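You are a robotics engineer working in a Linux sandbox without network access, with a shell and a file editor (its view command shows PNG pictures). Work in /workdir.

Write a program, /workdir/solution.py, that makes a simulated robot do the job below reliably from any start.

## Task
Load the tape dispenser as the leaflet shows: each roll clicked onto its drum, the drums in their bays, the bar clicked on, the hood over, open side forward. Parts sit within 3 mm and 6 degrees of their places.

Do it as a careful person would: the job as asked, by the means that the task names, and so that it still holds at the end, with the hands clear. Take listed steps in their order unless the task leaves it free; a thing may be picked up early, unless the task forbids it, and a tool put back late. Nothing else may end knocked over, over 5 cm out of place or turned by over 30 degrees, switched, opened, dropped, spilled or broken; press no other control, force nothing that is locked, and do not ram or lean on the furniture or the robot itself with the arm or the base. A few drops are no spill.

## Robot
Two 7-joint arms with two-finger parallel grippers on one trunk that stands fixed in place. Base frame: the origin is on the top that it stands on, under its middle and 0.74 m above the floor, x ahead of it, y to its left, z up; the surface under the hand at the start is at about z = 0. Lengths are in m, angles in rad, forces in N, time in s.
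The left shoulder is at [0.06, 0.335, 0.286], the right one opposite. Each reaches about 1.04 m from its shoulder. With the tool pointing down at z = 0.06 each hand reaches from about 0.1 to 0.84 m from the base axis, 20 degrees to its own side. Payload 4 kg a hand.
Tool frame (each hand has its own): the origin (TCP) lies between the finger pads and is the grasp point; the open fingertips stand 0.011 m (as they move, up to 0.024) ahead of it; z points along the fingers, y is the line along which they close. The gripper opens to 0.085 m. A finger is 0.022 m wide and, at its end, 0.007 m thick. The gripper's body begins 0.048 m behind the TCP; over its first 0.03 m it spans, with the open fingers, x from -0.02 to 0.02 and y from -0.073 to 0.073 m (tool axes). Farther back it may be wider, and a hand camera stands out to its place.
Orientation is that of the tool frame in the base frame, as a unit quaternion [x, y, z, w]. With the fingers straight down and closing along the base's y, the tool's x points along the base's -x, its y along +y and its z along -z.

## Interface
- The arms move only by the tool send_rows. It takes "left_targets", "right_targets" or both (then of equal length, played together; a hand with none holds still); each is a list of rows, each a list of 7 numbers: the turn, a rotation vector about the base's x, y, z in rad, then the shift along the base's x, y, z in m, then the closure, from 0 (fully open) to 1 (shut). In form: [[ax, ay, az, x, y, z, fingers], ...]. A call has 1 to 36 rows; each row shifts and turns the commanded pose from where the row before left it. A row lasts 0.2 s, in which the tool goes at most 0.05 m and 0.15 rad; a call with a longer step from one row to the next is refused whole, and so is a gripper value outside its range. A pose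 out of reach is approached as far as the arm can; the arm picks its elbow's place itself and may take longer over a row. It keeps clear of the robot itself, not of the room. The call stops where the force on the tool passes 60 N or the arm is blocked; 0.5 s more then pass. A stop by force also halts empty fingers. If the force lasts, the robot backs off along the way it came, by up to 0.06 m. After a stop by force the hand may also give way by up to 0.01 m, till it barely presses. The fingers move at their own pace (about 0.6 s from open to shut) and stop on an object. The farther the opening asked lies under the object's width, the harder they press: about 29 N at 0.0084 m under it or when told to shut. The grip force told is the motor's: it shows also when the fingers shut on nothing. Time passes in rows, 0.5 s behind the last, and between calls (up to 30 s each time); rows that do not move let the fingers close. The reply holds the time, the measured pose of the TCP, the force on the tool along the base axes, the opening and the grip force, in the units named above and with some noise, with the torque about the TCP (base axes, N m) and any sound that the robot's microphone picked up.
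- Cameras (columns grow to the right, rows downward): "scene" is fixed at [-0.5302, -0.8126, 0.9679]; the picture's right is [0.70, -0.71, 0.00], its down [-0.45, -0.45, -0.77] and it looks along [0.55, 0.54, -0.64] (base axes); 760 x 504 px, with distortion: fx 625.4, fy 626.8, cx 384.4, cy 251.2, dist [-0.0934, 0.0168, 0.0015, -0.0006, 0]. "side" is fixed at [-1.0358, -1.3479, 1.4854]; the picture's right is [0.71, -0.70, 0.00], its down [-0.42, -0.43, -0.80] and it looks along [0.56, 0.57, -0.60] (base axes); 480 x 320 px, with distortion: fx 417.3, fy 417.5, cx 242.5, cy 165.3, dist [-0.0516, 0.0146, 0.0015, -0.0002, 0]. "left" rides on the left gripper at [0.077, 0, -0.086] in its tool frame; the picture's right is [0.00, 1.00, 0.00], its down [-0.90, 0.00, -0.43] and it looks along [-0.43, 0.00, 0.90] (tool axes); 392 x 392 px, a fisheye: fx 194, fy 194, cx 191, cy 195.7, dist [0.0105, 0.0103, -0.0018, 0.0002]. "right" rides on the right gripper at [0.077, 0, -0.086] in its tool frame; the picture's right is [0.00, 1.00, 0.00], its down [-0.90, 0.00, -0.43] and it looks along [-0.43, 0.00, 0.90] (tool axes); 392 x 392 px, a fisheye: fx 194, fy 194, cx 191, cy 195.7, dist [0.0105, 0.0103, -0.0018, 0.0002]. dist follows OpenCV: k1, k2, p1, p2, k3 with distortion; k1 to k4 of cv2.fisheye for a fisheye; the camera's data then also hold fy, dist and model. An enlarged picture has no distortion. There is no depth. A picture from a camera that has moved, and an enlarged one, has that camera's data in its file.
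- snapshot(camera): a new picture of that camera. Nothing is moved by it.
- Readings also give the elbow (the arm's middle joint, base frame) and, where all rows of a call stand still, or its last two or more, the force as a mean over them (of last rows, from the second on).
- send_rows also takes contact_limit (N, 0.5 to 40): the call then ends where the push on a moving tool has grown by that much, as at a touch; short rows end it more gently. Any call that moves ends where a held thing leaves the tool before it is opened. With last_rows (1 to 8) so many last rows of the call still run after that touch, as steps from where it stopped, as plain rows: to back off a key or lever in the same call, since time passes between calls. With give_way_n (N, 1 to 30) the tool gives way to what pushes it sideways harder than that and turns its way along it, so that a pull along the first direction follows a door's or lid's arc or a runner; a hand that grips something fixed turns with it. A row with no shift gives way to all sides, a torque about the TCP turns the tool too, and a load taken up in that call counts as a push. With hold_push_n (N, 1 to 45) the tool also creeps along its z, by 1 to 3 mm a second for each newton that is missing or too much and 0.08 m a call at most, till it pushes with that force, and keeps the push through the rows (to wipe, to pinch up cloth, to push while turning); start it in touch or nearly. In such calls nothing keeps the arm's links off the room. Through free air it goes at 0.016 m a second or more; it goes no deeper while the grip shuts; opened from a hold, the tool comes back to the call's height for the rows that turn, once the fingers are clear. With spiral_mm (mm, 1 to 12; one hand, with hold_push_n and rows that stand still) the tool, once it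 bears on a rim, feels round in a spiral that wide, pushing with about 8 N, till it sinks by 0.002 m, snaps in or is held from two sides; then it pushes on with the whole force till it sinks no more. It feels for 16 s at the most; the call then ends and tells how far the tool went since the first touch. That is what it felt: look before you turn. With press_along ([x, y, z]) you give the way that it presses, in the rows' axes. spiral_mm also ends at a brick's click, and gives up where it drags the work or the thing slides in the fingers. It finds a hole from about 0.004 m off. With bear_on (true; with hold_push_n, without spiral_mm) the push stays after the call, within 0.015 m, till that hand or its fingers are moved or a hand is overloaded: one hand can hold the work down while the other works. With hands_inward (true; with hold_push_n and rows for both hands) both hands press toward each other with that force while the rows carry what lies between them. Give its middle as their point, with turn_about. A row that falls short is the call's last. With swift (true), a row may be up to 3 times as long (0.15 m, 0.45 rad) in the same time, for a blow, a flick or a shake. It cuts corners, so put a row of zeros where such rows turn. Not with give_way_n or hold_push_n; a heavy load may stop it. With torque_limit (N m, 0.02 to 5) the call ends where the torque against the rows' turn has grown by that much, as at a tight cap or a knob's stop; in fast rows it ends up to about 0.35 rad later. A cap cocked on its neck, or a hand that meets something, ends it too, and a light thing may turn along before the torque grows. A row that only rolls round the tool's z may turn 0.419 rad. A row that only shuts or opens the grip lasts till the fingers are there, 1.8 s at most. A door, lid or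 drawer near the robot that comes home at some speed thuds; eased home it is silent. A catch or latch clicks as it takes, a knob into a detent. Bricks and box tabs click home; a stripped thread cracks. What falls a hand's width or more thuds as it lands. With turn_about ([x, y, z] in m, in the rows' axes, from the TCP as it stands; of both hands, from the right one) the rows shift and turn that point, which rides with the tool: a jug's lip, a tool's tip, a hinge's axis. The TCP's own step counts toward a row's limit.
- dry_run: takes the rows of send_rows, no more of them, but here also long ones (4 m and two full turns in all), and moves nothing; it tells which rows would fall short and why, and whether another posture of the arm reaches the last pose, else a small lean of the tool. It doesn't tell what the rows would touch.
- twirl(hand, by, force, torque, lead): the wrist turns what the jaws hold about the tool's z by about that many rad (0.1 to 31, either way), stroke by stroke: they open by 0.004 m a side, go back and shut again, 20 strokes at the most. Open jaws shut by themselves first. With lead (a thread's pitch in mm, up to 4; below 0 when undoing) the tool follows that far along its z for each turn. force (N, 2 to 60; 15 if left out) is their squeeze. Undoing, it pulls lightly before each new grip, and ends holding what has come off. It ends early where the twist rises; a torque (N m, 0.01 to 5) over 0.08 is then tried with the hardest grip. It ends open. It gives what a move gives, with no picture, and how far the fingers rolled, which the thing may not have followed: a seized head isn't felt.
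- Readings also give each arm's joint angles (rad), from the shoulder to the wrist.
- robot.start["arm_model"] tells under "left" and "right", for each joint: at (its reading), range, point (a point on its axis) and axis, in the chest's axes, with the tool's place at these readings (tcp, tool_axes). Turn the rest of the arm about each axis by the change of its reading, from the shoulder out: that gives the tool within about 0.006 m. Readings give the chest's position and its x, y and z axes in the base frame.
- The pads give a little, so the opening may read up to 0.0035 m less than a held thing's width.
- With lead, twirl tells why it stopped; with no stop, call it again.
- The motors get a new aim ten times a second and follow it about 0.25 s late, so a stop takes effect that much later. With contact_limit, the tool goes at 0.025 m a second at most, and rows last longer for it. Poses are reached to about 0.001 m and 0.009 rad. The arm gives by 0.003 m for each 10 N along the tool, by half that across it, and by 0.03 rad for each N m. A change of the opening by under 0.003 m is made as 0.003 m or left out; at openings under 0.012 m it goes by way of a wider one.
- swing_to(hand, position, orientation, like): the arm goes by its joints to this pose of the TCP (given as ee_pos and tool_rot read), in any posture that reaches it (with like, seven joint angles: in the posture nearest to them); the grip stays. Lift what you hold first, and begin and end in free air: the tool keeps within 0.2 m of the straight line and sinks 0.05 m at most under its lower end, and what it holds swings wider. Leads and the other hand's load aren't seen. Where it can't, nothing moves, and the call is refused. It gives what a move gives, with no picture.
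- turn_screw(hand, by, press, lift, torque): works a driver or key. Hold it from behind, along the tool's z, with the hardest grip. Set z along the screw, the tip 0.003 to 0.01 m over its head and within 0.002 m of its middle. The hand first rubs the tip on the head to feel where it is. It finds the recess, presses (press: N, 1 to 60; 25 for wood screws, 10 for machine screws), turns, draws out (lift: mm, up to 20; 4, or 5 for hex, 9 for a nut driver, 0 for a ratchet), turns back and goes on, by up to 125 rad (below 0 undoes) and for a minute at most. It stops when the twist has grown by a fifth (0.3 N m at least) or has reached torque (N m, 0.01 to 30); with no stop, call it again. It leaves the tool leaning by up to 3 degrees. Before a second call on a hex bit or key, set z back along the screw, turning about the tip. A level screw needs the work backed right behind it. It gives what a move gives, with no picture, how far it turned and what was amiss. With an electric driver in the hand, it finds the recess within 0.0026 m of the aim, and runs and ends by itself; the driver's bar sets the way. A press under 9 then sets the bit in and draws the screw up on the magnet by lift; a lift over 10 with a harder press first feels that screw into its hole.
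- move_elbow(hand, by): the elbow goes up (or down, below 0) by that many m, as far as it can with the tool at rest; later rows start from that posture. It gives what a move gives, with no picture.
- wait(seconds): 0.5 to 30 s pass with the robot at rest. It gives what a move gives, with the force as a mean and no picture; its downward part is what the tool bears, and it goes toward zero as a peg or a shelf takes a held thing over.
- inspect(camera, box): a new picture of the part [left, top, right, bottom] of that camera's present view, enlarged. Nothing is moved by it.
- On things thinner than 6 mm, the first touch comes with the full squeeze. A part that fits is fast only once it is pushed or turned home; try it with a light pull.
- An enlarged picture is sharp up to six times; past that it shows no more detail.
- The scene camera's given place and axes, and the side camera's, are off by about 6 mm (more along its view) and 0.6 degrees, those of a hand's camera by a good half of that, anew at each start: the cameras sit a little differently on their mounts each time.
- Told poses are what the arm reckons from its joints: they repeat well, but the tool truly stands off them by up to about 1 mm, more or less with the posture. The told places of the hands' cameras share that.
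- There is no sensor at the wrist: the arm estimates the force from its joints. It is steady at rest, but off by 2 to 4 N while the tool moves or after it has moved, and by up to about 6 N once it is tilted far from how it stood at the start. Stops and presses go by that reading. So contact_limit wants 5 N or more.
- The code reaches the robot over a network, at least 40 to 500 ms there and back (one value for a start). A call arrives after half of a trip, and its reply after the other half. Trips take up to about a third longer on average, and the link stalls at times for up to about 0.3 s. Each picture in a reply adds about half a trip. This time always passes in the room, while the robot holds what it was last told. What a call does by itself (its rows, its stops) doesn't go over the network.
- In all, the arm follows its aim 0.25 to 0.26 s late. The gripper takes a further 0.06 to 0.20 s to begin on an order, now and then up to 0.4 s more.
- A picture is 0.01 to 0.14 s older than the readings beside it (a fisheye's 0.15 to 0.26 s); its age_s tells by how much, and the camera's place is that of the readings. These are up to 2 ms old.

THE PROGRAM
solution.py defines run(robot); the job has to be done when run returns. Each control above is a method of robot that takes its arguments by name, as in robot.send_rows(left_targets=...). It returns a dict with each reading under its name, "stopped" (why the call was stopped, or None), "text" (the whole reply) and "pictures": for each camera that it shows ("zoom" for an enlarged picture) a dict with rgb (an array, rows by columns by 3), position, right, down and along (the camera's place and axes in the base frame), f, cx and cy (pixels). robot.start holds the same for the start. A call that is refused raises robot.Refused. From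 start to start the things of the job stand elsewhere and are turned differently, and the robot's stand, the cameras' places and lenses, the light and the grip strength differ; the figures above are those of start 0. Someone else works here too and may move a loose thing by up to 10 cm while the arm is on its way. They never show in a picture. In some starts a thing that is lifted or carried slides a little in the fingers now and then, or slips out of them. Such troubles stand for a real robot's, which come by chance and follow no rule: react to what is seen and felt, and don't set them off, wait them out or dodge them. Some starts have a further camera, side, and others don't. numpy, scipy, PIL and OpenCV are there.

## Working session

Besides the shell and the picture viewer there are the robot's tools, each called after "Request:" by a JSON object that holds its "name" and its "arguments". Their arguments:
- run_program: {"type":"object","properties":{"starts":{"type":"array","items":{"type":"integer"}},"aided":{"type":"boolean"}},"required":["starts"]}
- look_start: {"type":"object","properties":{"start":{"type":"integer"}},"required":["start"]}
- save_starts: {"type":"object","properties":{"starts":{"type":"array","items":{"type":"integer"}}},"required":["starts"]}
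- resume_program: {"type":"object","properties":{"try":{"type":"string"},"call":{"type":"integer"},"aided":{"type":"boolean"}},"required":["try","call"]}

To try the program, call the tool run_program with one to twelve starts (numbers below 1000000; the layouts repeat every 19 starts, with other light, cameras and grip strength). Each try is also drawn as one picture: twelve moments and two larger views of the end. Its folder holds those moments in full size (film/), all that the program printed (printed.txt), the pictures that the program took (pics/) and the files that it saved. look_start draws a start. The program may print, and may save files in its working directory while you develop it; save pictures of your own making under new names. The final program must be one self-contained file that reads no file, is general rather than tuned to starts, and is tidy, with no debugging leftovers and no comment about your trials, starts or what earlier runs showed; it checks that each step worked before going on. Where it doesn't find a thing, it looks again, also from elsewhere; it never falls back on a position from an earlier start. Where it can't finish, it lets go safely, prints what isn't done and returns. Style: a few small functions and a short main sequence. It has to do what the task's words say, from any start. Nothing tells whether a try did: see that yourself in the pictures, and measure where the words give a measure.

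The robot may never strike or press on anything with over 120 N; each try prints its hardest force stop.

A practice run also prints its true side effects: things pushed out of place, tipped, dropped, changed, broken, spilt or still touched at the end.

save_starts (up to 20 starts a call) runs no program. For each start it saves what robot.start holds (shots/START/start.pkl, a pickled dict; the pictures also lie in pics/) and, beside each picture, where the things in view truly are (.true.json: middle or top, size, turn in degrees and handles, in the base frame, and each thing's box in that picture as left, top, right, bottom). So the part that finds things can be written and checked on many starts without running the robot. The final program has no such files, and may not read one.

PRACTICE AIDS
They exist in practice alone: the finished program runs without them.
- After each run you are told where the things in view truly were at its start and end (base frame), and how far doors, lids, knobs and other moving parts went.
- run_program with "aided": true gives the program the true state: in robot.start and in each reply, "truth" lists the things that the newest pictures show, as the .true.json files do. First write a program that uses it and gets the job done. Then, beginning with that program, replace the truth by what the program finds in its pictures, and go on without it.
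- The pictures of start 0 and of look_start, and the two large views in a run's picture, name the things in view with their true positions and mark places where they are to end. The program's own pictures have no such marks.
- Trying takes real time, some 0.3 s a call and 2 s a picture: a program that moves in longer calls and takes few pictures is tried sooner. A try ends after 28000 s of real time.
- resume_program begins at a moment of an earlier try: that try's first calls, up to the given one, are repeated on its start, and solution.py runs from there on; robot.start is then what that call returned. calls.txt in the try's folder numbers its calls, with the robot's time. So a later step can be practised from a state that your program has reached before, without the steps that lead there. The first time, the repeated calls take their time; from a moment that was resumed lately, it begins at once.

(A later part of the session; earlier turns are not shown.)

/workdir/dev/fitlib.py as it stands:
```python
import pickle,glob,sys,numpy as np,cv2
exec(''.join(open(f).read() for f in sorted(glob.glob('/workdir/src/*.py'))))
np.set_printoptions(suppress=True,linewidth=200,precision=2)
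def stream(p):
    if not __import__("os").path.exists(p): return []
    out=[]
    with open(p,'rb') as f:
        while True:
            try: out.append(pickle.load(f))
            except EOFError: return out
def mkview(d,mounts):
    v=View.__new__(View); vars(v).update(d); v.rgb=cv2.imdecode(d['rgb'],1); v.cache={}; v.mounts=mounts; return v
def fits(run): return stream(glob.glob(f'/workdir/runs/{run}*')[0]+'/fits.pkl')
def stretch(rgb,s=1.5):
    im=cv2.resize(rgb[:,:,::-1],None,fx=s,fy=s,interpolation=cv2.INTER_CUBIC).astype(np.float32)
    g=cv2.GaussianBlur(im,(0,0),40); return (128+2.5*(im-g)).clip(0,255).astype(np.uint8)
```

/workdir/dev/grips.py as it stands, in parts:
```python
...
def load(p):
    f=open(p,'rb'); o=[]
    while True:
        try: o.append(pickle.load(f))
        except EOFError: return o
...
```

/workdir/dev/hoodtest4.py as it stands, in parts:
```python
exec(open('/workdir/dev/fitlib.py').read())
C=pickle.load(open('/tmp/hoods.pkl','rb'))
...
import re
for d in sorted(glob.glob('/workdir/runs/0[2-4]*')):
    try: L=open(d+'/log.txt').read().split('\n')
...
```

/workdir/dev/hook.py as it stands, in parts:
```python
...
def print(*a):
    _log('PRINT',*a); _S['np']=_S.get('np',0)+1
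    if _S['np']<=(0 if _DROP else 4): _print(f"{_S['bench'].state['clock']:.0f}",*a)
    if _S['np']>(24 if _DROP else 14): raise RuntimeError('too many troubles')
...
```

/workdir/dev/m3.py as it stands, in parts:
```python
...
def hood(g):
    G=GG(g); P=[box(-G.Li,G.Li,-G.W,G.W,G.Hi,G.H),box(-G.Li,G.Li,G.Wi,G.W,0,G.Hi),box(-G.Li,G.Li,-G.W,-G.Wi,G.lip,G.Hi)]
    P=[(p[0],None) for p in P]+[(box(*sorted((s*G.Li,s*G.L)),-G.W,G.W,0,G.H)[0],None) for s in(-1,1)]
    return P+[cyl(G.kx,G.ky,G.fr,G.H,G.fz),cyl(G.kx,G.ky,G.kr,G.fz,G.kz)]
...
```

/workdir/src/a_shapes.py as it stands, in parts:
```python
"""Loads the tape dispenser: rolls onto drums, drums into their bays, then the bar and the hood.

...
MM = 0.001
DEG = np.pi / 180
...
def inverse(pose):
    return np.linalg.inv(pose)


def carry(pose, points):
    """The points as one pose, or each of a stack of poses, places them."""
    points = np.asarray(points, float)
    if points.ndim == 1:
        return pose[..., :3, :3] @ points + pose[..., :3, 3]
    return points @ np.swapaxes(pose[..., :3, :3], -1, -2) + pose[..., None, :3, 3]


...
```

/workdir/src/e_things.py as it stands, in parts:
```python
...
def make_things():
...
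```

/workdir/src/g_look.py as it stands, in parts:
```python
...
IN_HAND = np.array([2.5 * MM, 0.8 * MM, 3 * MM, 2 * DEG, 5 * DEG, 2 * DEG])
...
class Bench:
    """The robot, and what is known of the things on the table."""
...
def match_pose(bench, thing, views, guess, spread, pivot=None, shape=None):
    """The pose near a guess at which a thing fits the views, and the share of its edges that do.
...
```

View /workdir/view/h56.png

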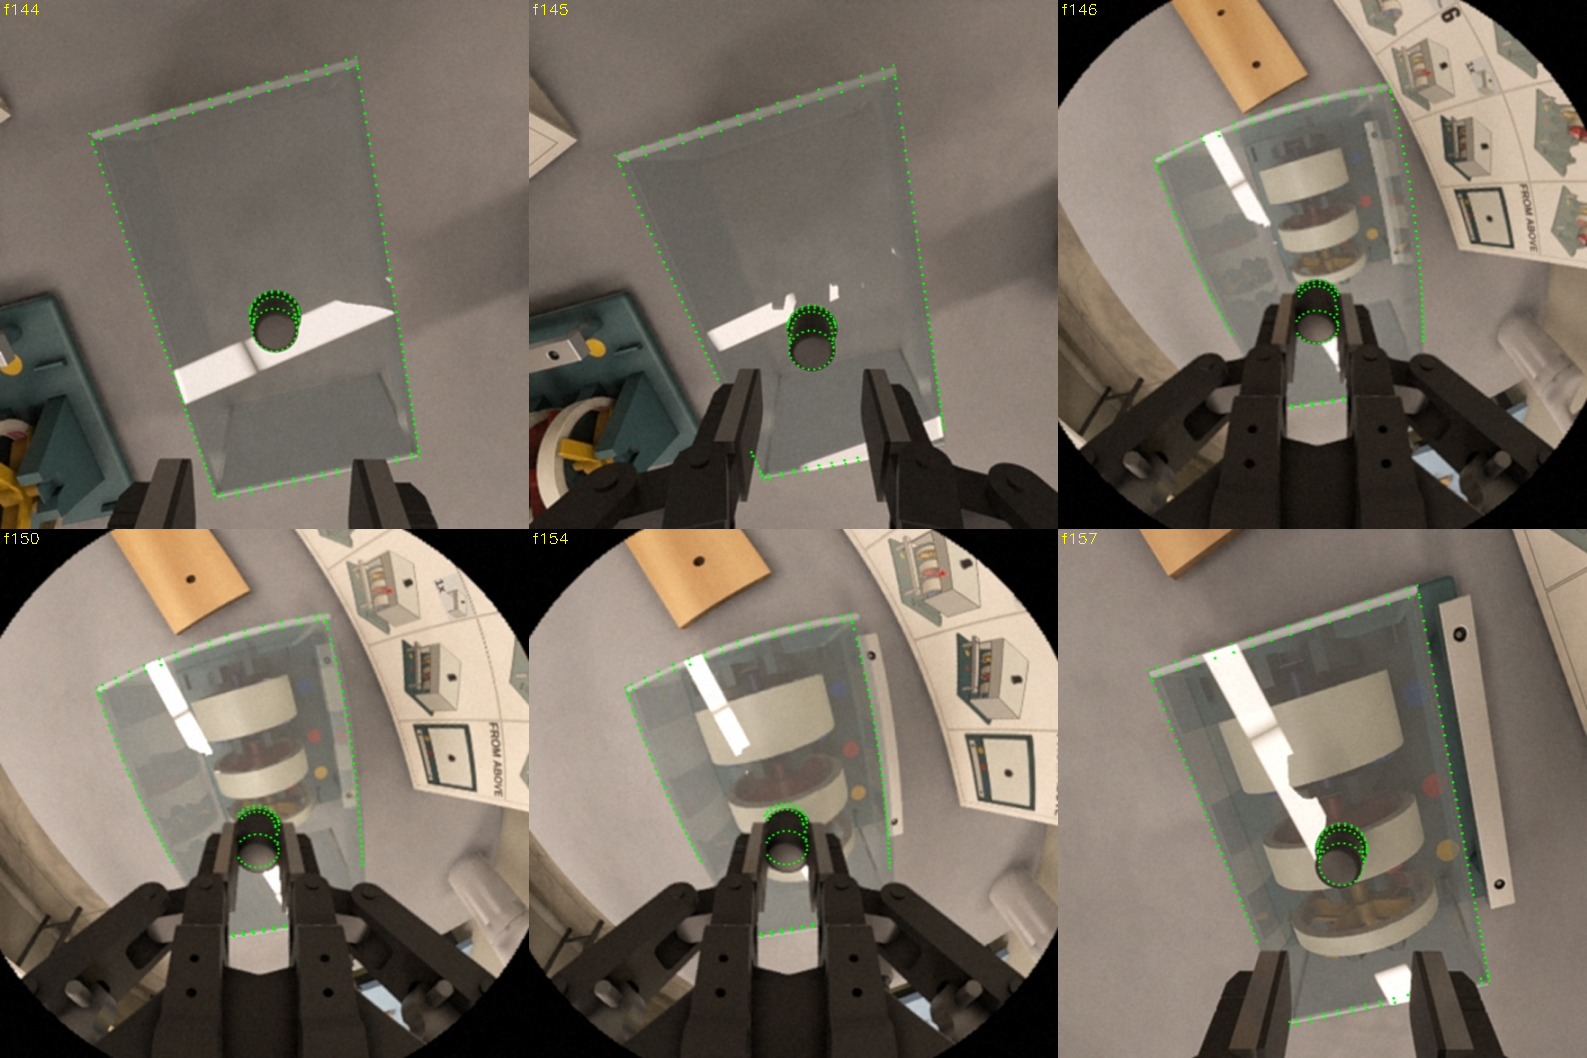

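```bash
cd /workdir; cat > dev/hood3.py <<'EOF'
exec(open('/workdir/dev/fitlib.py').read())
import os
P='/tmp/hoodseq.pkl'
C=[]
for d in sorted(glob.glob('/workdir/runs/0[2-4]*')):
    F=[f for f in stream(d+'/fits.pkl')]
    idx=[i for i,f in enumerate(F) if f['name']=='hood' and f['pivot'] is not None and f['truth']]
    if idx: C.append((os.path.basename(d),[f for f in F[max(0,idx[0]-3):] if f['name'] in('hood','dispenser')]))
pickle.dump(C,open(P,'wb'))
print(len(C)); print(C[-1][1][-1]['truth'])
mid=np.array([0,0,.0675])
for name,F in C:
    g=None; s=name+' '; last=None
    for f in F:
        if f['name']!='hood': continue
        if f['pivot'] is None: g=None; continue
        if last is not None and np.allclose(last,f['pivot']): continue
        last=f['pivot']
        if g is None:
            g=inverse(f['pivot'])@f['guess']; s+=f"\n   cl {np.degrees(np.arccos(abs(g[1,1]))):.0f} tl {np.degrees(np.arccos(-g[2,2])):.0f}:"
        R=f['pose'][:3,:3]
        s+=f" {((carry(f['pivot']@g,mid)-f['truth']['centre'])@R*1000).round(1)}{((carry(f['pose'],mid)-f['truth']['centre'])@R*1000).round(1)} |"
    if name>'036': print(s.replace('\n','',1).replace('  ',' '))
EOF
python3 dev/hood3.py
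```

```text
53
{'name': 'clear dust hood', 'centre': [0.319, -0.293, 0.086], 'size': [0.184, 0.11, 0.135], 'yaw': 177.0, 'tilt': 4, 'foot_top_z': [0.014, 0.157]}
039_start45  cl 15 tl 0: [-0.7 0.1 -0.6][-2. -0.4 -3.1] | [-1.2 -0.2 -1. ][-1.8 -1. -3.3] | [-0.6 1. -0.8][-2.1 -0.6 -1.6] |
039_start48  cl 45 tl 0: [-1.8 -0.7 -0.6][-0.3 -1. -1.3] | [-1.4 -0.7 -0.7][ 0.1 -1.2 -1.5] | [-2. -0.8 -0.3][-0.7 -1.1 -1. ] |
  cl 30 tl 0: [ 0.7 -1. -1.4][-0.7 -1.3 -1.3] | [ 0.4 -0.4 -1.6][-0. -0.8 -1.5] | [ 0.1 -0.8 -1.4][-0.5 -1. -1.3] |
039_start49  cl 0 tl 0: [-0.8 0.1 -0.2][-0.6 0.6 -1.5] | [-0. -0. -0.2][ 0.2 0.3 -1.3] | [ 0.1 -0.  0.2][ 0.5 0.1 -0.5] |
039_start50  cl 0 tl 0: [0.7 0.3 0.7][1.4 0.9 0.7] | [ 0.2 0.3 -0.4][1. 0.2 0.3] | [0.3 0.7 0.2][ 1.1 -0.2 1.3] |
039_start51  cl 30 tl 0: [1. 0.4 4.7][ 6.6 -1.8 1.6] | [-0.2 0.6 4.5][ 0.1 -0.4 0.3] | [-0.  1.4 4.1][-0.  0.4 0.1] |
039_start53  cl 60 tl 0: [-0.3 -0.8 -0.6][-0.1 0.3 -0.2] |
  cl 60 tl 0: [ 0.2 -0. -0.2][ 0.4 -0.4 -0.5] | [-0. -0.1 0.4][ 0.4 -0.3 0.2] | [-0.6 -0.1 0.3][ 0.2 -0.1 -0.4] |
044_start52  cl 0 tl 0: [ 0.3 -0.9 0.6][ 0.7 -0.1 1. ] | [ 0.8 -0.2 0. ][1. 0.6 0.3] | [ 0.6 -0.9 0.1][ 0.4 -0.7 0.8] |
  cl 0 tl 0: [ 1.7 -0.4 1. ][1.3 0.2 1. ] | [ 1.3 -1.  0.7][ 1. -0.3 0.3] | [ 1.2 -0.3 0.5][ 0.7 -0.2 0.8] |
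  cl 0 tl 0: [ 1.7 -0.4 2.3][1.2 0.5 0.5] | [ 1.2 -0.3 2.3][0.5 0.3 0.5] | [ 1.2 -0.4 2.5][0.8 0.3 0.7] |
  cl 0 tl 0: [ 0.7 -0.9 0.4][ 1.5 -0.1 0.9] | [ 0.1 -0.7 0.4][ 0.4 -0.1 0.8] | [ 0.1 -1. -0.3][ 0.5 -0.8 0.8] |
  cl 0 tl 0: [ 1.5 -2.7 0.5][ 1.4 -0.4 0.8] | [ 1.1 -2.  0.4][1. 0.2 1.1] | [ 1.2 -2.2 -0. ][ 1.  0.7 -0.3] |
044_start55  cl 15 tl 0: [-0.9 0.2 -1. ][-0.6 1.1 -2.1] | [-1.1 -0. -0.4][-0.9 0.7 -2.1] | [-0.1 -0. -0.5][-0.3 0.3 -2.1] |
044_start56  cl 75 tl 0: [-1. -0.1 -0.1][-0.9 -0.  0.5] | [ 0. -0.1 0.6][ 0. -0.6 1.3] | [-0.5 0.2 0.8][-0.6 -0.6 0.8] |
044_start57  cl 0 tl 0: [ 0.4 -0.7 -0.1][-0.6 -0.8 -1.3] | [ 0.5 -0.  0.2][-0.5 -0.2 -1.7] | [ 0.7 0.3 -0.1][-0.6 -0.6 -1. ] |
044_start58  cl 0 tl 0: [1.4 0.3 0. ][ 1. -0.1 -0.8] | [ 1.4 0.3 -0.7][ 1.3 0.1 -1.7] | [ 0.6 -0.1 0. ][ 0.3 -0.6 -0.6] |
044_start59  cl 30 tl 15: [-0.7 0.2 -0.5][ 0.5 0.5 -3.5] | [-0.5 0.1 -0.5][-0.3 -0. -0.9] | [-0.7 -0.5 0.3][-0.8 -0.4 -0.7] |
044_start60  cl 45 tl 0: [ 0.2 0.5 -0.5][-0.1 0.9 -0.3] | [-0.5 0.5 -0.4][-1.  0.5 -0.5] | [-0.5 0.6 0.1][-0.5 0.3 0.2] |
045_start54  cl 45 tl 0: [1.5 0.1 0.9][ 1.1 -0.7 -1.1] | [1.3 0.3 1.6][ 0.9 -0.3 -0.6] | [1. 0.1 0.5][ 0.6 -0.4 -1.5] |
045_start56  cl 15 tl 0: [-1.7 0.2 -0.3][-0.5 0.2 0.2] | [-1.4 0.6 0.1][-0.4 2.4 -2.3] | [-1.1 0.6 0. ][ 0.2 3.7 -3.6] |
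045_start58  cl 60 tl 0: [-0.4 0.8 0.3][ 0.7 -1.7 -1.5] | [-0.3 0.7 0.3][ 0.9 -0.6 -1.5] | [0. 0.3 0.1][ 0.9 0.2 -0.9] |
045_start61  cl 0 tl 0: [-0.1 -0.6 1. ][-0.2 0.8 -0.5] | [ 0.1 -0.4 0.9][ 0.1 1. -0.6] | [ 0.2 -0.3 0. ][-0.  0.3 -1.6] |
045_start62  cl 0 tl 0: [-1.1 0.5 -0.4][-0.6 -0.1 -0.5] | [-1.1 -0.1 -0.7][-0.7 -0.9 -0.5] | [-0.7 0.1 -0.6][ 0.1 -2.4 1.2] |
045_start63  cl 15 tl 0: [-0.9 0.5 -0.1][-1.  0.7 -0.5] | [-0.8 0.1 -0. ][-0.8 0.4 -0.8] | [-0.8 0. -0.6][-0.5 1.9 -4.2] |
045_start64  cl 15 tl 0: [ 0.1 1. -0.7][-0.4 -0. -2. ] | [-0.7 0.6 -0.7][-1.6 -1.5 -1.3] | [-0.1 0.8 -0.7][-2.2 -1.5 -1. ] |
045_start65  cl 15 tl 0: [ 0.5 0.2 -0.5][ 0.8 0.4 -0.2] | [-0.2 0.1 -0.1][ 0.1 2.3 -2.8] | [ 0.7 0.1 -0.4][ 0.3 3. -4.5] |
```

```bash
cd /workdir; cat > dev/hood4.py <<'EOF'
exec(open('/workdir/dev/fitlib.py').read())
C=pickle.load(open('/tmp/hoodseq.pkl','rb'))
T=make_things()
class B:
    things=T
    unhidden=Bench.unhidden
b=B(); hood=T['hood']; mid=hood.middle
SP={'tight':np.array([.4*MM,.2*MM,3*MM,.1*DEG,.3*DEG,2*DEG]),'y':np.array([1*MM,.2*MM,3*MM,.1*DEG,2*DEG,2*DEG]),'wide':IN_HAND}
R={k:[] for k in ['none',*SP]}
for name,F in C:
    if name<'026': continue
    g=None; last=None
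    for f in F:
        if f['name']!='hood': continue
        if f['pivot'] is None: g=None; continue
        if last is not None and np.allclose(last,f['pivot']): continue
        last=f['pivot']
        if g is None: g=inverse(f['pivot'])@f['guess']
        for k,p in f['things'].items(): T[k].pose=p
        v=[mkview(x,f['mounts']) for x in f['views']]
        guess=f['pivot']@g; err=lambda p:(carry(p,mid)-f['truth']['centre'])@guess[:3,:3]*1000
        R['none'].append([*err(guess),0]); s=f'{name} {err(guess).round(1)}'
        for k,sp in SP.items():
            p,sh=match_pose(b,hood,v,guess,sp,f['pivot']); R[k].append([*err(p),sh]); s+=f' {k} {err(p).round(1)} {sh:.2f}'
        if np.abs(R['none'][-1][:3]).max()>2.2 or R['wide'][-1][3]-R['tight'][-1][3]>.12: print(s.replace('  ',' '))
for k,r in R.items():
    r=np.array(r); print(k,len(r),'mean',r.mean(0),'p50',np.percentile(np.abs(r),50,axis=0),'p90',np.percentile(np.abs(r),90,axis=0),'max',np.abs(r).max(0),'minshare',r[:,3].min())
EOF
python3 dev/hood4.py; for f in runs/0[234]*/log.txt; do awk '/put hood/{p=1} p&&/-> sink False/{n++} END{if(n)print FILENAME,n}' $f; done; grep -h "MOVED.*dispenser" runs/0[234]*/log.txt | wc -l
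```

```text
026_start15 [ 0.7 -1. -1.1] tight [ 0.7 -1. -4. ] 0.44 y [ 0.8 -2.3 -4.6] 0.50 wide [-0.2 -2.7 -2.6] 0.57
026_start23 [ 0.9 0.9 -1. ] tight [ 1.4 0.5 -0.1] 0.58 y [ 1.3 0.4 -0.1] 0.61 wide [ 1.2 -0.6 -0.5] 0.80
027_start18 [-1.3 -0.9 0.1] tight [-0.9 -0.7 0. ] 0.68 y [-0.5 -0.9 -0.2] 0.74 wide [-0.2 -0.3 -0.7] 0.83
027_start18 [-1.1 -0.6 0.4] tight [-0.7 -0.8 1.2] 0.59 y [-0.1 -1.  1. ] 0.74 wide [ 0.2 -0.4 0.3] 0.75
027_start18 [-1.1 -1.1 0.4] tight [-0.7 -1.  0.5] 0.65 y [-0.2 -1.1 0.2] 0.73 wide [ 0.1 -0.5 -0.2] 0.80
027_start22 [-1.4 0.8 -1.6] tight [-0.9 0.8 0.7] 0.50 y [-0. 1. 0.] 0.51 wide [ 0. -0.5 -0.5] 0.75
027_start24 [ 2.4 0. -1. ] tight [ 2.2 -0.1 -1.5] 0.77 y [ 2.1 -0.1 -1.5] 0.77 wide [ 2.1 -0.1 -1.5] 0.78
027_start26 [-0.  0.1 -2.4] tight [ 0.  0.2 -3.2] 0.59 y [ 0.4 0.1 -3.3] 0.53 wide [-0.1 0.6 -3.2] 0.58
027_start26 [ 0.2 0.3 -2.9] tight [ 0.6 0.3 -3.2] 0.73 y [ 1.1 0.2 -3.5] 0.71 wide [ 1.2 0.2 -3.5] 0.74
027_start26 [-0.4 -0.4 -2.2] tight [ 0.2 -0.1 -3.3] 0.68 y [ 0.9 -0.1 -4.1] 0.66 wide [ 0.4 0.7 -3.2] 0.74
027_start26 [-1. -1.3 -2.2] tight [-0.1 -1. -3.3] 0.65 y [ 0.1 -0.9 -3.2] 0.70 wide [ 0.2 -0.1 -3.1] 0.70
027_start26 [ 0.4 -1.4 -2.3] tight [ 0.2 -1.3 -3.2] 0.76 y [-0. -1.3 -3.1] 0.78 wide [-0. -1.2 -3.1] 0.79
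027_start26 [ 0.6 -0.6 -2.8] tight [ 0.2 -0.4 -2.6] 0.73 y [ 0.6 -0.4 -3.3] 0.64 wide [ 0.1 0.2 -2.4] 0.69
027_start26 [ 0.7 -0.7 -3.7] tight [ 0.3 -0.4 -3.6] 0.67 y [ 0.1 -0.5 -3.9] 0.66 wide [ 0.3 0.4 -3.2] 0.71
027_start26 [ 0.9 -1.1 -3. ] tight [ 0.6 -1.1 -2.3] 0.75 y [ 0.6 -1.1 -2.3] 0.75 wide [ 0.6 -1.2 -2.3] 0.74
027_start30 [-0.6 -0.1 5.6] tight [-1. -0.1 0.9] 0.51 y [-0.6 -0.2 0.8] 0.57 wide [-0.5 -0.3 0.9] 0.57
027_start30 [-1.7 -0.2 10.6] tight [-1.9 -0.2 1.3] 0.45 y [-1.1 -0.2 0.7] 0.54 wide [-1.1 -0.1 0.8] 0.54
027_start30 [-0.7 0.  9.8] tight [-0.7 0.1 0.9] 0.51 y [-0.  0.1 0.4] 0.57 wide [-0.  0.3 0.4] 0.56
029_start32 [-1.2 0.3 1.1] tight [-1. -0. -0.9] 0.47 y [-0.6 -0.6 -0.4] 0.56 wide [-0.7 -0.4 -0.6] 0.65
029_start33 [-1.1 0.3 6.3] tight [-0.  0.3 -0.2] 0.68 y [ 0.4 0.3 -0.1] 0.69 wide [ 0.5 -0.2 -0.4] 0.74
029_start33 [-0.4 0.1 5.9] tight [ 0.4 0. -1.2] 0.67 y [ 1.1 0.1 -0.5] 0.78 wide [ 1.2 -0.1 -0.5] 0.76
029_start33 [-0.9 -0.4 6.3] tight [-0. -0.5 -0.5] 0.68 y [ 0.9 -0.5 0. ] 0.82 wide [ 0.9 -0.9 -0. ] 0.81
029_start39 [ 0.1 -1. -0.6] tight [ 0.5 -1.1 -0.1] 0.45 y [ 1. -1.4 -0.1] 0.50 wide [ 1.3 0.1 -1.7] 0.62
029_start39 [ 0.6 -1.1 0.3] tight [ 0.8 -0.9 -0.2] 0.52 y [ 0.9 -0.9 -0.4] 0.50 wide [ 1.4 -0. -1.1] 0.73
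029_start39 [ 0.5 -0.9 0.3] tight [ 0.7 -0.9 -0.9] 0.51 y [ 1.2 -1.1 -1. ] 0.54 wide [ 2.3 -0.2 -1.7] 0.76
033_start38 [0.4 0.7 0.2] tight [ 0.5 0.5 -0.4] 0.50 y [0.2 0.5 0.5] 0.65 wide [ 0.3 -0.5 0.3] 0.85
033_start38 [ 0.1 1.5 -0.7] tight [0.3 1.2 0.3] 0.67 y [0.2 1.2 0.5] 0.69 wide [0.3 0.2 0.3] 0.84
033_start38 [-0.2 1.4 -0.2] tight [-0.  1.2 0.5] 0.66 y [-0.1 1.2 0.5] 0.70 wide [0. 0.4 0.3] 0.82
033_start40 [-0.3 0.4 6. ] tight [ 0.4 2.2 -0.9] 0.37 y [-0.2 0.5 -2.1] 0.44 wide [ 0.6 -1. -1. ] 0.61
033_start40 [-0.6 -0.4 6. ] tight [ 0.4 1.3 -2. ] 0.47 y [-0.5 -0.1 -1.5] 0.48 wide [ 0.4 -1.3 -0.7] 0.57
033_start40 [-0.2 0.3 5.4] tight [ 0.6 1.8 -2.6] 0.40 y [-0.3 0.1 -1.8] 0.42 wide [ 0.8 -1. -1.4] 0.64
033_start46 [-0.3 0.5 3. ] tight [0.3 0. 0.5] 0.54 y [ 1.2 -0.6 0.1] 0.62 wide [ 0.9 -1.3 0.6] 0.63
033_start46 [-1.6 0.5 2.6] tight [-1.  0.2 0.3] 0.59 y [-0.1 -0.3 -0.4] 0.64 wide [ 0.4 -0.9 -0.8] 0.66
033_start47 [ 0.1 0.7 -0.2] tight [-0.  0.6 -0.1] 0.49 y [-0.4 0.8 0. ] 0.49 wide [ 0. -1.1 -1.6] 0.74
033_start47 [-0.3 1. -0.1] tight [ 0.1 0.8 -0.2] 0.51 y [-0.  0.8 -0.2] 0.49 wide [-0.1 -0.6 -1.6] 0.69
039_start48 [-2. -0.8 -0.3] tight [-1.6 -0.6 -2.7] 0.62 y [-1.3 -0.2 -2.8] 0.65 wide [-0.8 -1.1 -1. ] 0.74
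039_start51 [0.5 0.6 4.8] tight [0.4 0.6 1.2] 0.57 y [0.5 0.5 1.2] 0.58 wide [ 6.4 -1.9 2.5] 0.32
039_start51 [-0.2 0.7 4.5] tight [-0.1 0.6 1. ] 0.52 y [0.2 0.4 1. ] 0.54 wide [ 0.2 -0.2 0.7] 0.57
039_start51 [0. 1.5 4.1] tight [0.2 1.4 1.1] 0.53 y [0.3 1.3 1.1] 0.53 wide [0.1 0.5 0.4] 0.58
044_start52 [ 0.8 -0.2 0. ] tight [ 1.1 -0.1 -0.5] 0.63 y [1. 0. 0.2] 0.77 wide [1. 0.6 0.3] 0.76
044_start52 [ 1.7 -0.4 2.3] tight [ 1.2 -0.2 0.3] 0.72 y [ 1.3 -0.2 0.1] 0.72 wide [1.2 0.5 0.5] 0.77
044_start52 [ 1.2 -0.3 2.3] tight [ 0.6 -0.2 0.3] 0.77 y [ 0.5 -0.2 0.3] 0.81 wide [0.5 0.3 0.5] 0.81
044_start52 [ 1.2 -0.4 2.5] tight [ 0.8 -0.1 0.6] 0.82 y [ 0.8 -0.1 0.7] 0.81 wide [0.8 0.3 0.7] 0.84
044_start52 [ 1.5 -2.7 0.4] tight [ 1.1 -2.6 -2.6] 0.54 y [ 1.8 -2.6 -1.7] 0.64 wide [ 1.4 -0.4 0.8] 0.66
044_start52 [ 1.1 -2.  0.3] tight [ 1. -1.8 1. ] 0.45 y [ 1.4 -2. -1.9] 0.59 wide [1. 0.2 1.1] 0.78
044_start52 [ 1.2 -2.2 -0.1] tight [ 1.4 -2.1 -0.4] 0.41 y [ 1. -2.1 -0.8] 0.31 wide [ 1.  0.7 -0.2] 0.79
045_start58 [-0.4 0.8 0.3] tight [-0.6 1.1 -4.7] 0.37 y [ 0.7 -1.3 -1.5] 0.45 wide [ 0.7 -1.8 -1.5] 0.50
045_start58 [-0.3 0.7 0.3] tight [-0.5 1. -3.5] 0.38 y [ 0.6 -0.7 -1. ] 0.54 wide [ 0.8 -0.5 -1.3] 0.54
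045_start61 [-0.1 -0.6 0.9] tight [-0.1 -0.4 -1. ] 0.46 y [-0.2 -0.4 -1.2] 0.45 wide [-0.2 0.8 -0.5] 0.70
045_start61 [ 0.1 -0.4 0.9] tight [ 0.1 -0.2 -1.1] 0.53 y [ 0.1 -0.2 -1.1] 0.52 wide [ 0.1 1. -0.6] 0.79
045_start61 [ 0.2 -0.3 0.1] tight [ 0.1 -0.1 -1.8] 0.66 y [-0. -0.1 -1.9] 0.64 wide [-0.  0.3 -1.6] 0.78
045_start64 [-0.7 0.5 -0.7] tight [-0.8 0.4 -1.7] 0.53 y [-1.9 0. -1.3] 0.47 wide [-1.6 -1.5 -1.1] 0.69
045_start64 [-0.1 0.8 -0.7] tight [-0.6 0.6 -1.1] 0.56 y [-1.4 0.4 -1.8] 0.55 wide [-2.1 -1.7 -0.7] 0.72
none 179 mean [-0.06 -0.03  0.09  0.  ] p50 [0.61 0.39 0.54 0.  ] p90 [1.37 1.02 2.51 0.  ] max [ 2.41  2.68 10.62  0.  ] minshare 0.0
tight 179 mean [ 0.03  0.   -1.11  0.66] p50 [0.56 0.35 1.04 0.67] p90 [1.27 1.01 3.21 0.8 ] max [2.18 2.63 5.72 0.86] minshare 0.3711340206185567
y 179 mean [ 0.12 -0.11 -1.12  0.67] p50 [0.49 0.36 1.01 0.68] p90 [1.3  1.06 3.23 0.8 ] max [2.22 2.57 4.64 0.87] minshare 0.3134920634920635
wide 179 mean [ 0.19 -0.08 -1.11  0.71] p50 [0.53 0.45 1.   0.72] p90 [1.29 1.25 3.17 0.81] max [6.36 3.85 7.38 0.88] minshare 0.3187919463087248
0
```

```bash
cd /workdir; cat > dev/hood5.py <<'EOF'
exec(open('/workdir/dev/fitlib.py').read())
ims=[]
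for run in ('045_start56','045_start65','045_start61','044_start52'):
    F=[f for f in fits(run) if f['name']=='hood' and f['pivot'] is None and len(f['views'])>1][-1]
    for v in F['views'][:2]:
        v=mkview(v,F['mounts']); ims.append(cv2.resize(stretch(v.rgb,1),(520,520),interpolation=cv2.INTER_CUBIC))
cv2.imwrite('view/h2.png',np.vstack([np.hstack(ims[:4]),np.hstack(ims[4:8])]))
EOF
python3 dev/hood5.py
```

```text
(no output)
```

View /workdir/view/h2.png

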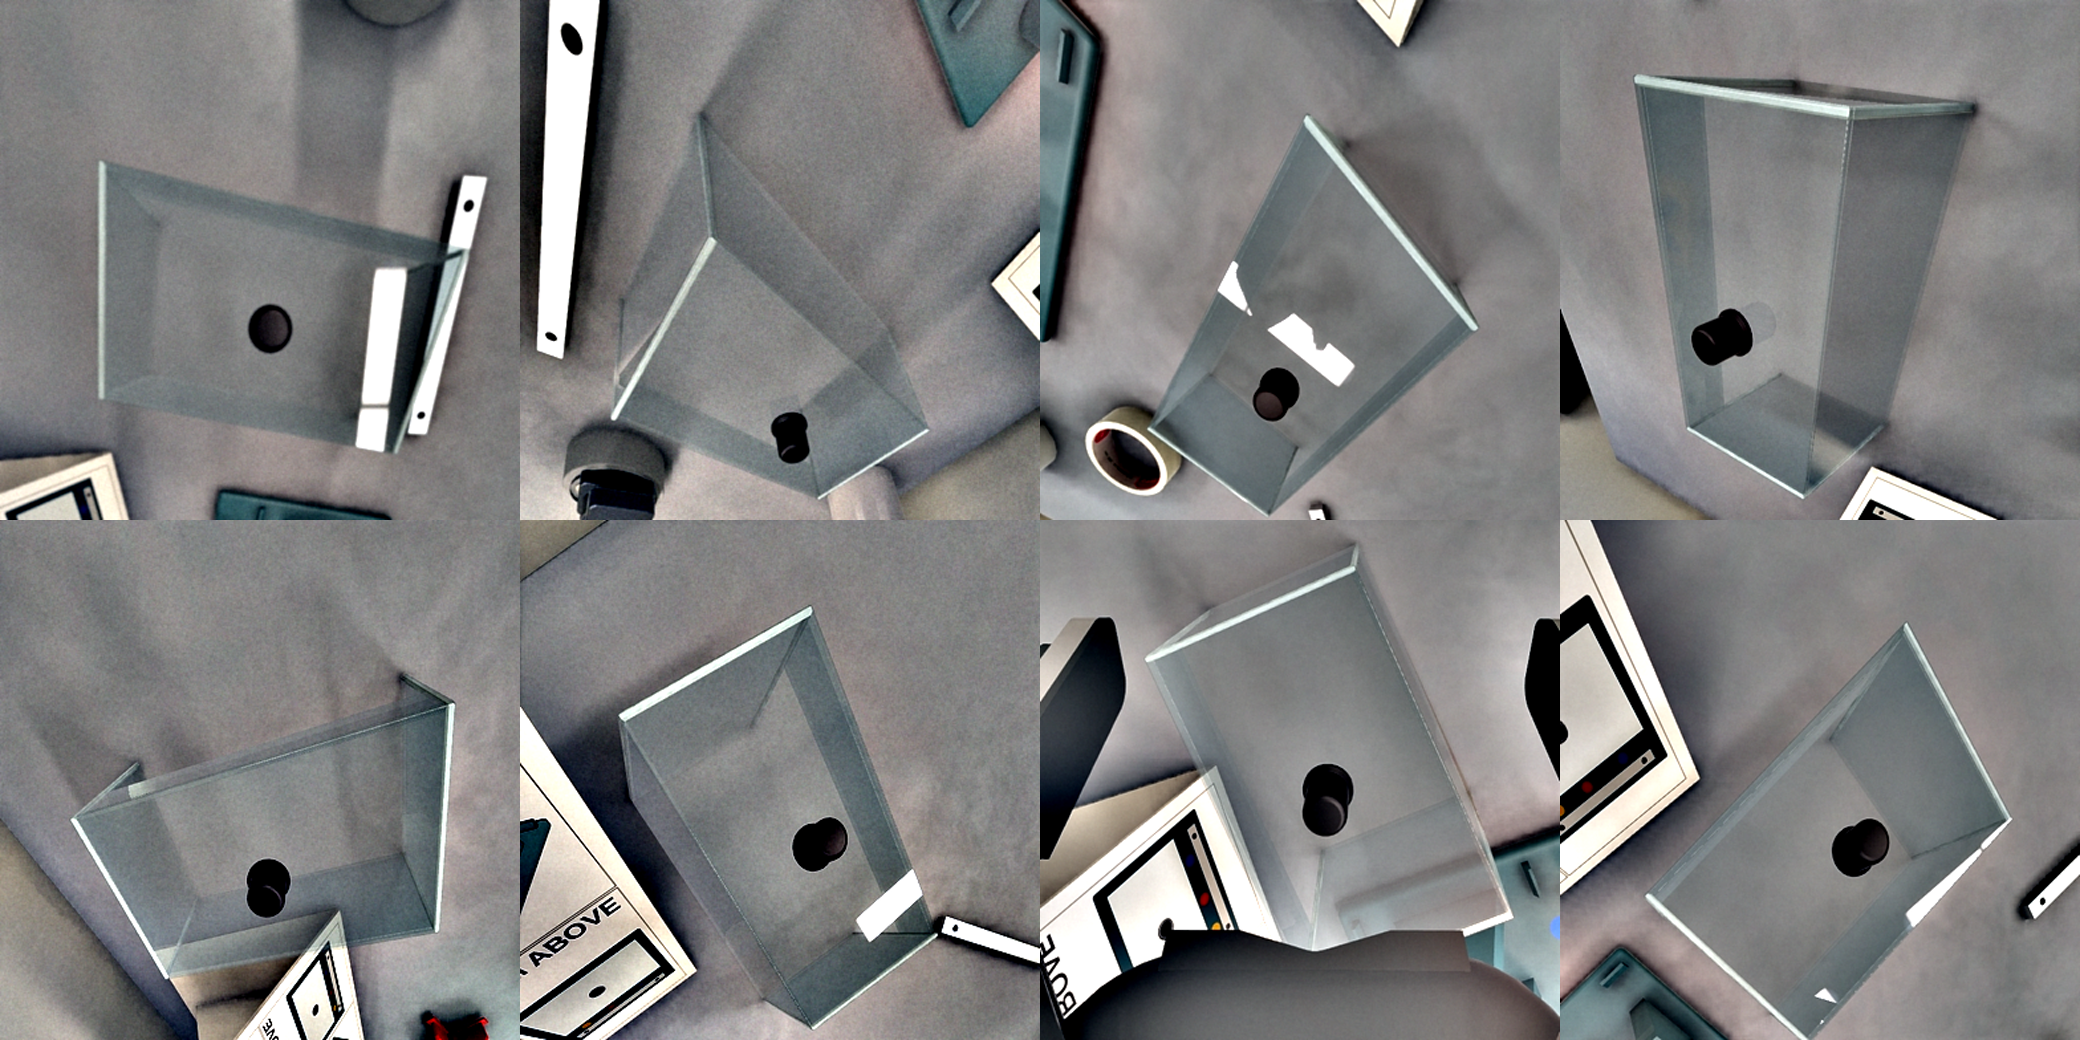

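```bash
cd /workdir; sed -i "s/if np.abs(R\['none'\]\[-1\]\[:3\]).max()>2.2 or .*: print/if abs(R['wide'][-1][1])>1.6 or abs(R['tight'][-1][1])>1.6: print/" dev/hood4.py; python3 dev/hood4.py | cut -c1-170; head -3 runs/045_start56/calls.txt | cut -c1-300; python3 - <<'EOF'
import glob,json,collections
c=collections.Counter()
for f in glob.glob('/workdir/shots/*/**/*.true.json',recursive=True):
    d=json.load(open(f)); d=d if isinstance(d,list) else d.get('things',d)
    for t in d:
        if isinstance(t,dict) and 'dispenser' in t.get('name',''): c[(t['name'],tuple(t.get('foot_top_z',())),t.get('tilt'))]+=1
print(c)
EOF
```

```text
026_start15 [ 0.7 -1. -1.1] tight [ 0.7 -1. -4. ] 0.44 y [ 0.8 -2.3 -4.6] 0.50 wide [-0.2 -2.7 -2.6] 0.57
026_start15 [ 0.2 -0.6 -1.2] tight [ 0.2 -0.7 -2.8] 0.54 y [ 0.3 -0.8 -2.8] 0.55 wide [-0.2 -1.8 -1.8] 0.63
026_start25 [-1. -0.7 -0.6] tight [-1. -0.5 -1.3] 0.73 y [-0.6 -0.4 -1.5] 0.76 wide [-0.1 3.4 -7.4] 0.74
027_start22 [-0.5 1. -0. ] tight [ 0.2 1.3 -4.7] 0.65 y [-0.2 1.2 -4.1] 0.70 wide [-0.3 1.6 -3.8] 0.70
033_start40 [-0.3 0.4 6. ] tight [ 0.4 2.2 -0.9] 0.37 y [-0.2 0.5 -2.1] 0.44 wide [ 0.6 -1. -1. ] 0.61
033_start40 [-0.2 0.3 5.4] tight [ 0.6 1.8 -2.6] 0.40 y [-0.3 0.1 -1.8] 0.42 wide [ 0.8 -1. -1.4] 0.64
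039_start51 [0.5 0.6 4.8] tight [0.4 0.6 1.2] 0.57 y [0.5 0.5 1.2] 0.58 wide [ 6.4 -1.9 2.5] 0.32
044_start52 [ 1.5 -2.7 0.4] tight [ 1.1 -2.6 -2.6] 0.54 y [ 1.8 -2.6 -1.7] 0.64 wide [ 1.4 -0.4 0.8] 0.66
044_start52 [ 1.1 -2.  0.3] tight [ 1. -1.8 1. ] 0.45 y [ 1.4 -2. -1.9] 0.59 wide [1. 0.2 1.1] 0.78
044_start52 [ 1.2 -2.2 -0.1] tight [ 1.4 -2.1 -0.4] 0.41 y [ 1. -2.1 -0.8] 0.31 wide [ 1.  0.7 -0.2] 0.79
045_start56 [-1.4 0.6 0.1] tight [-1.1 0.5 0.5] 0.62 y [-0.5 0.3 0.4] 0.63 wide [-0.4 2.5 -2.2] 0.67
045_start56 [-1.1 0.6 0. ] tight [-0.7 0.5 1. ] 0.76 y [-0.1 0.4 0.5] 0.76 wide [ 0.1 3.8 -3.4] 0.72
045_start58 [-0.4 0.8 0.3] tight [-0.6 1.1 -4.7] 0.37 y [ 0.7 -1.3 -1.5] 0.45 wide [ 0.7 -1.8 -1.5] 0.50
045_start63 [-0.8 0. -0.6] tight [-0.9 0.1 -0.8] 0.73 y [-0.7 0.1 -0.9] 0.73 wide [-0.6 2.1 -3.8] 0.63
045_start64 [-0.1 0.8 -0.7] tight [-0.6 0.6 -1.1] 0.56 y [-1.4 0.4 -1.8] 0.55 wide [-2.1 -1.7 -0.7] 0.72
045_start65 [-0.2 0.1 -0.1] tight [0.2 0.2 0.1] 0.84 y [0.2 0.1 0.1] 0.85 wide [ 0.1 2.4 -2.8] 0.65
none 179 mean [-0.06 -0.03  0.09  0.  ] p50 [0.61 0.39 0.54 0.  ] p90 [1.37 1.02 2.51 0.  ] max [ 2.41  2.68 10.62  0.  ] minshare 0.0
tight 179 mean [ 0.03  0.   -1.11  0.66] p50 [0.56 0.35 1.04 0.67] p90 [1.27 1.01 3.21 0.8 ] max [2.18 2.63 5.72 0.86] minshare 0.3711340206185567
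y 179 mean [ 0.12 -0.11 -1.12  0.67] p50 [0.49 0.36 1.01 0.68] p90 [1.3  1.06 3.23 0.8 ] max [2.22 2.57 4.64 0.87] minshare 0.3134920634920635
wide 179 mean [ 0.19 -0.08 -1.11  0.71] p50 [0.53 0.45 1.   0.72] p90 [1.29 1.25 3.17 0.81] max [6.36 3.85 7.38 0.88] minshare 0.3187919463087248
1 1.9 s send_rows
2 3.0 s send_rows
3 5.7 s swing_to
Counter({('bench tape dispenser', (0.0, 0.084), 0): 76})
```

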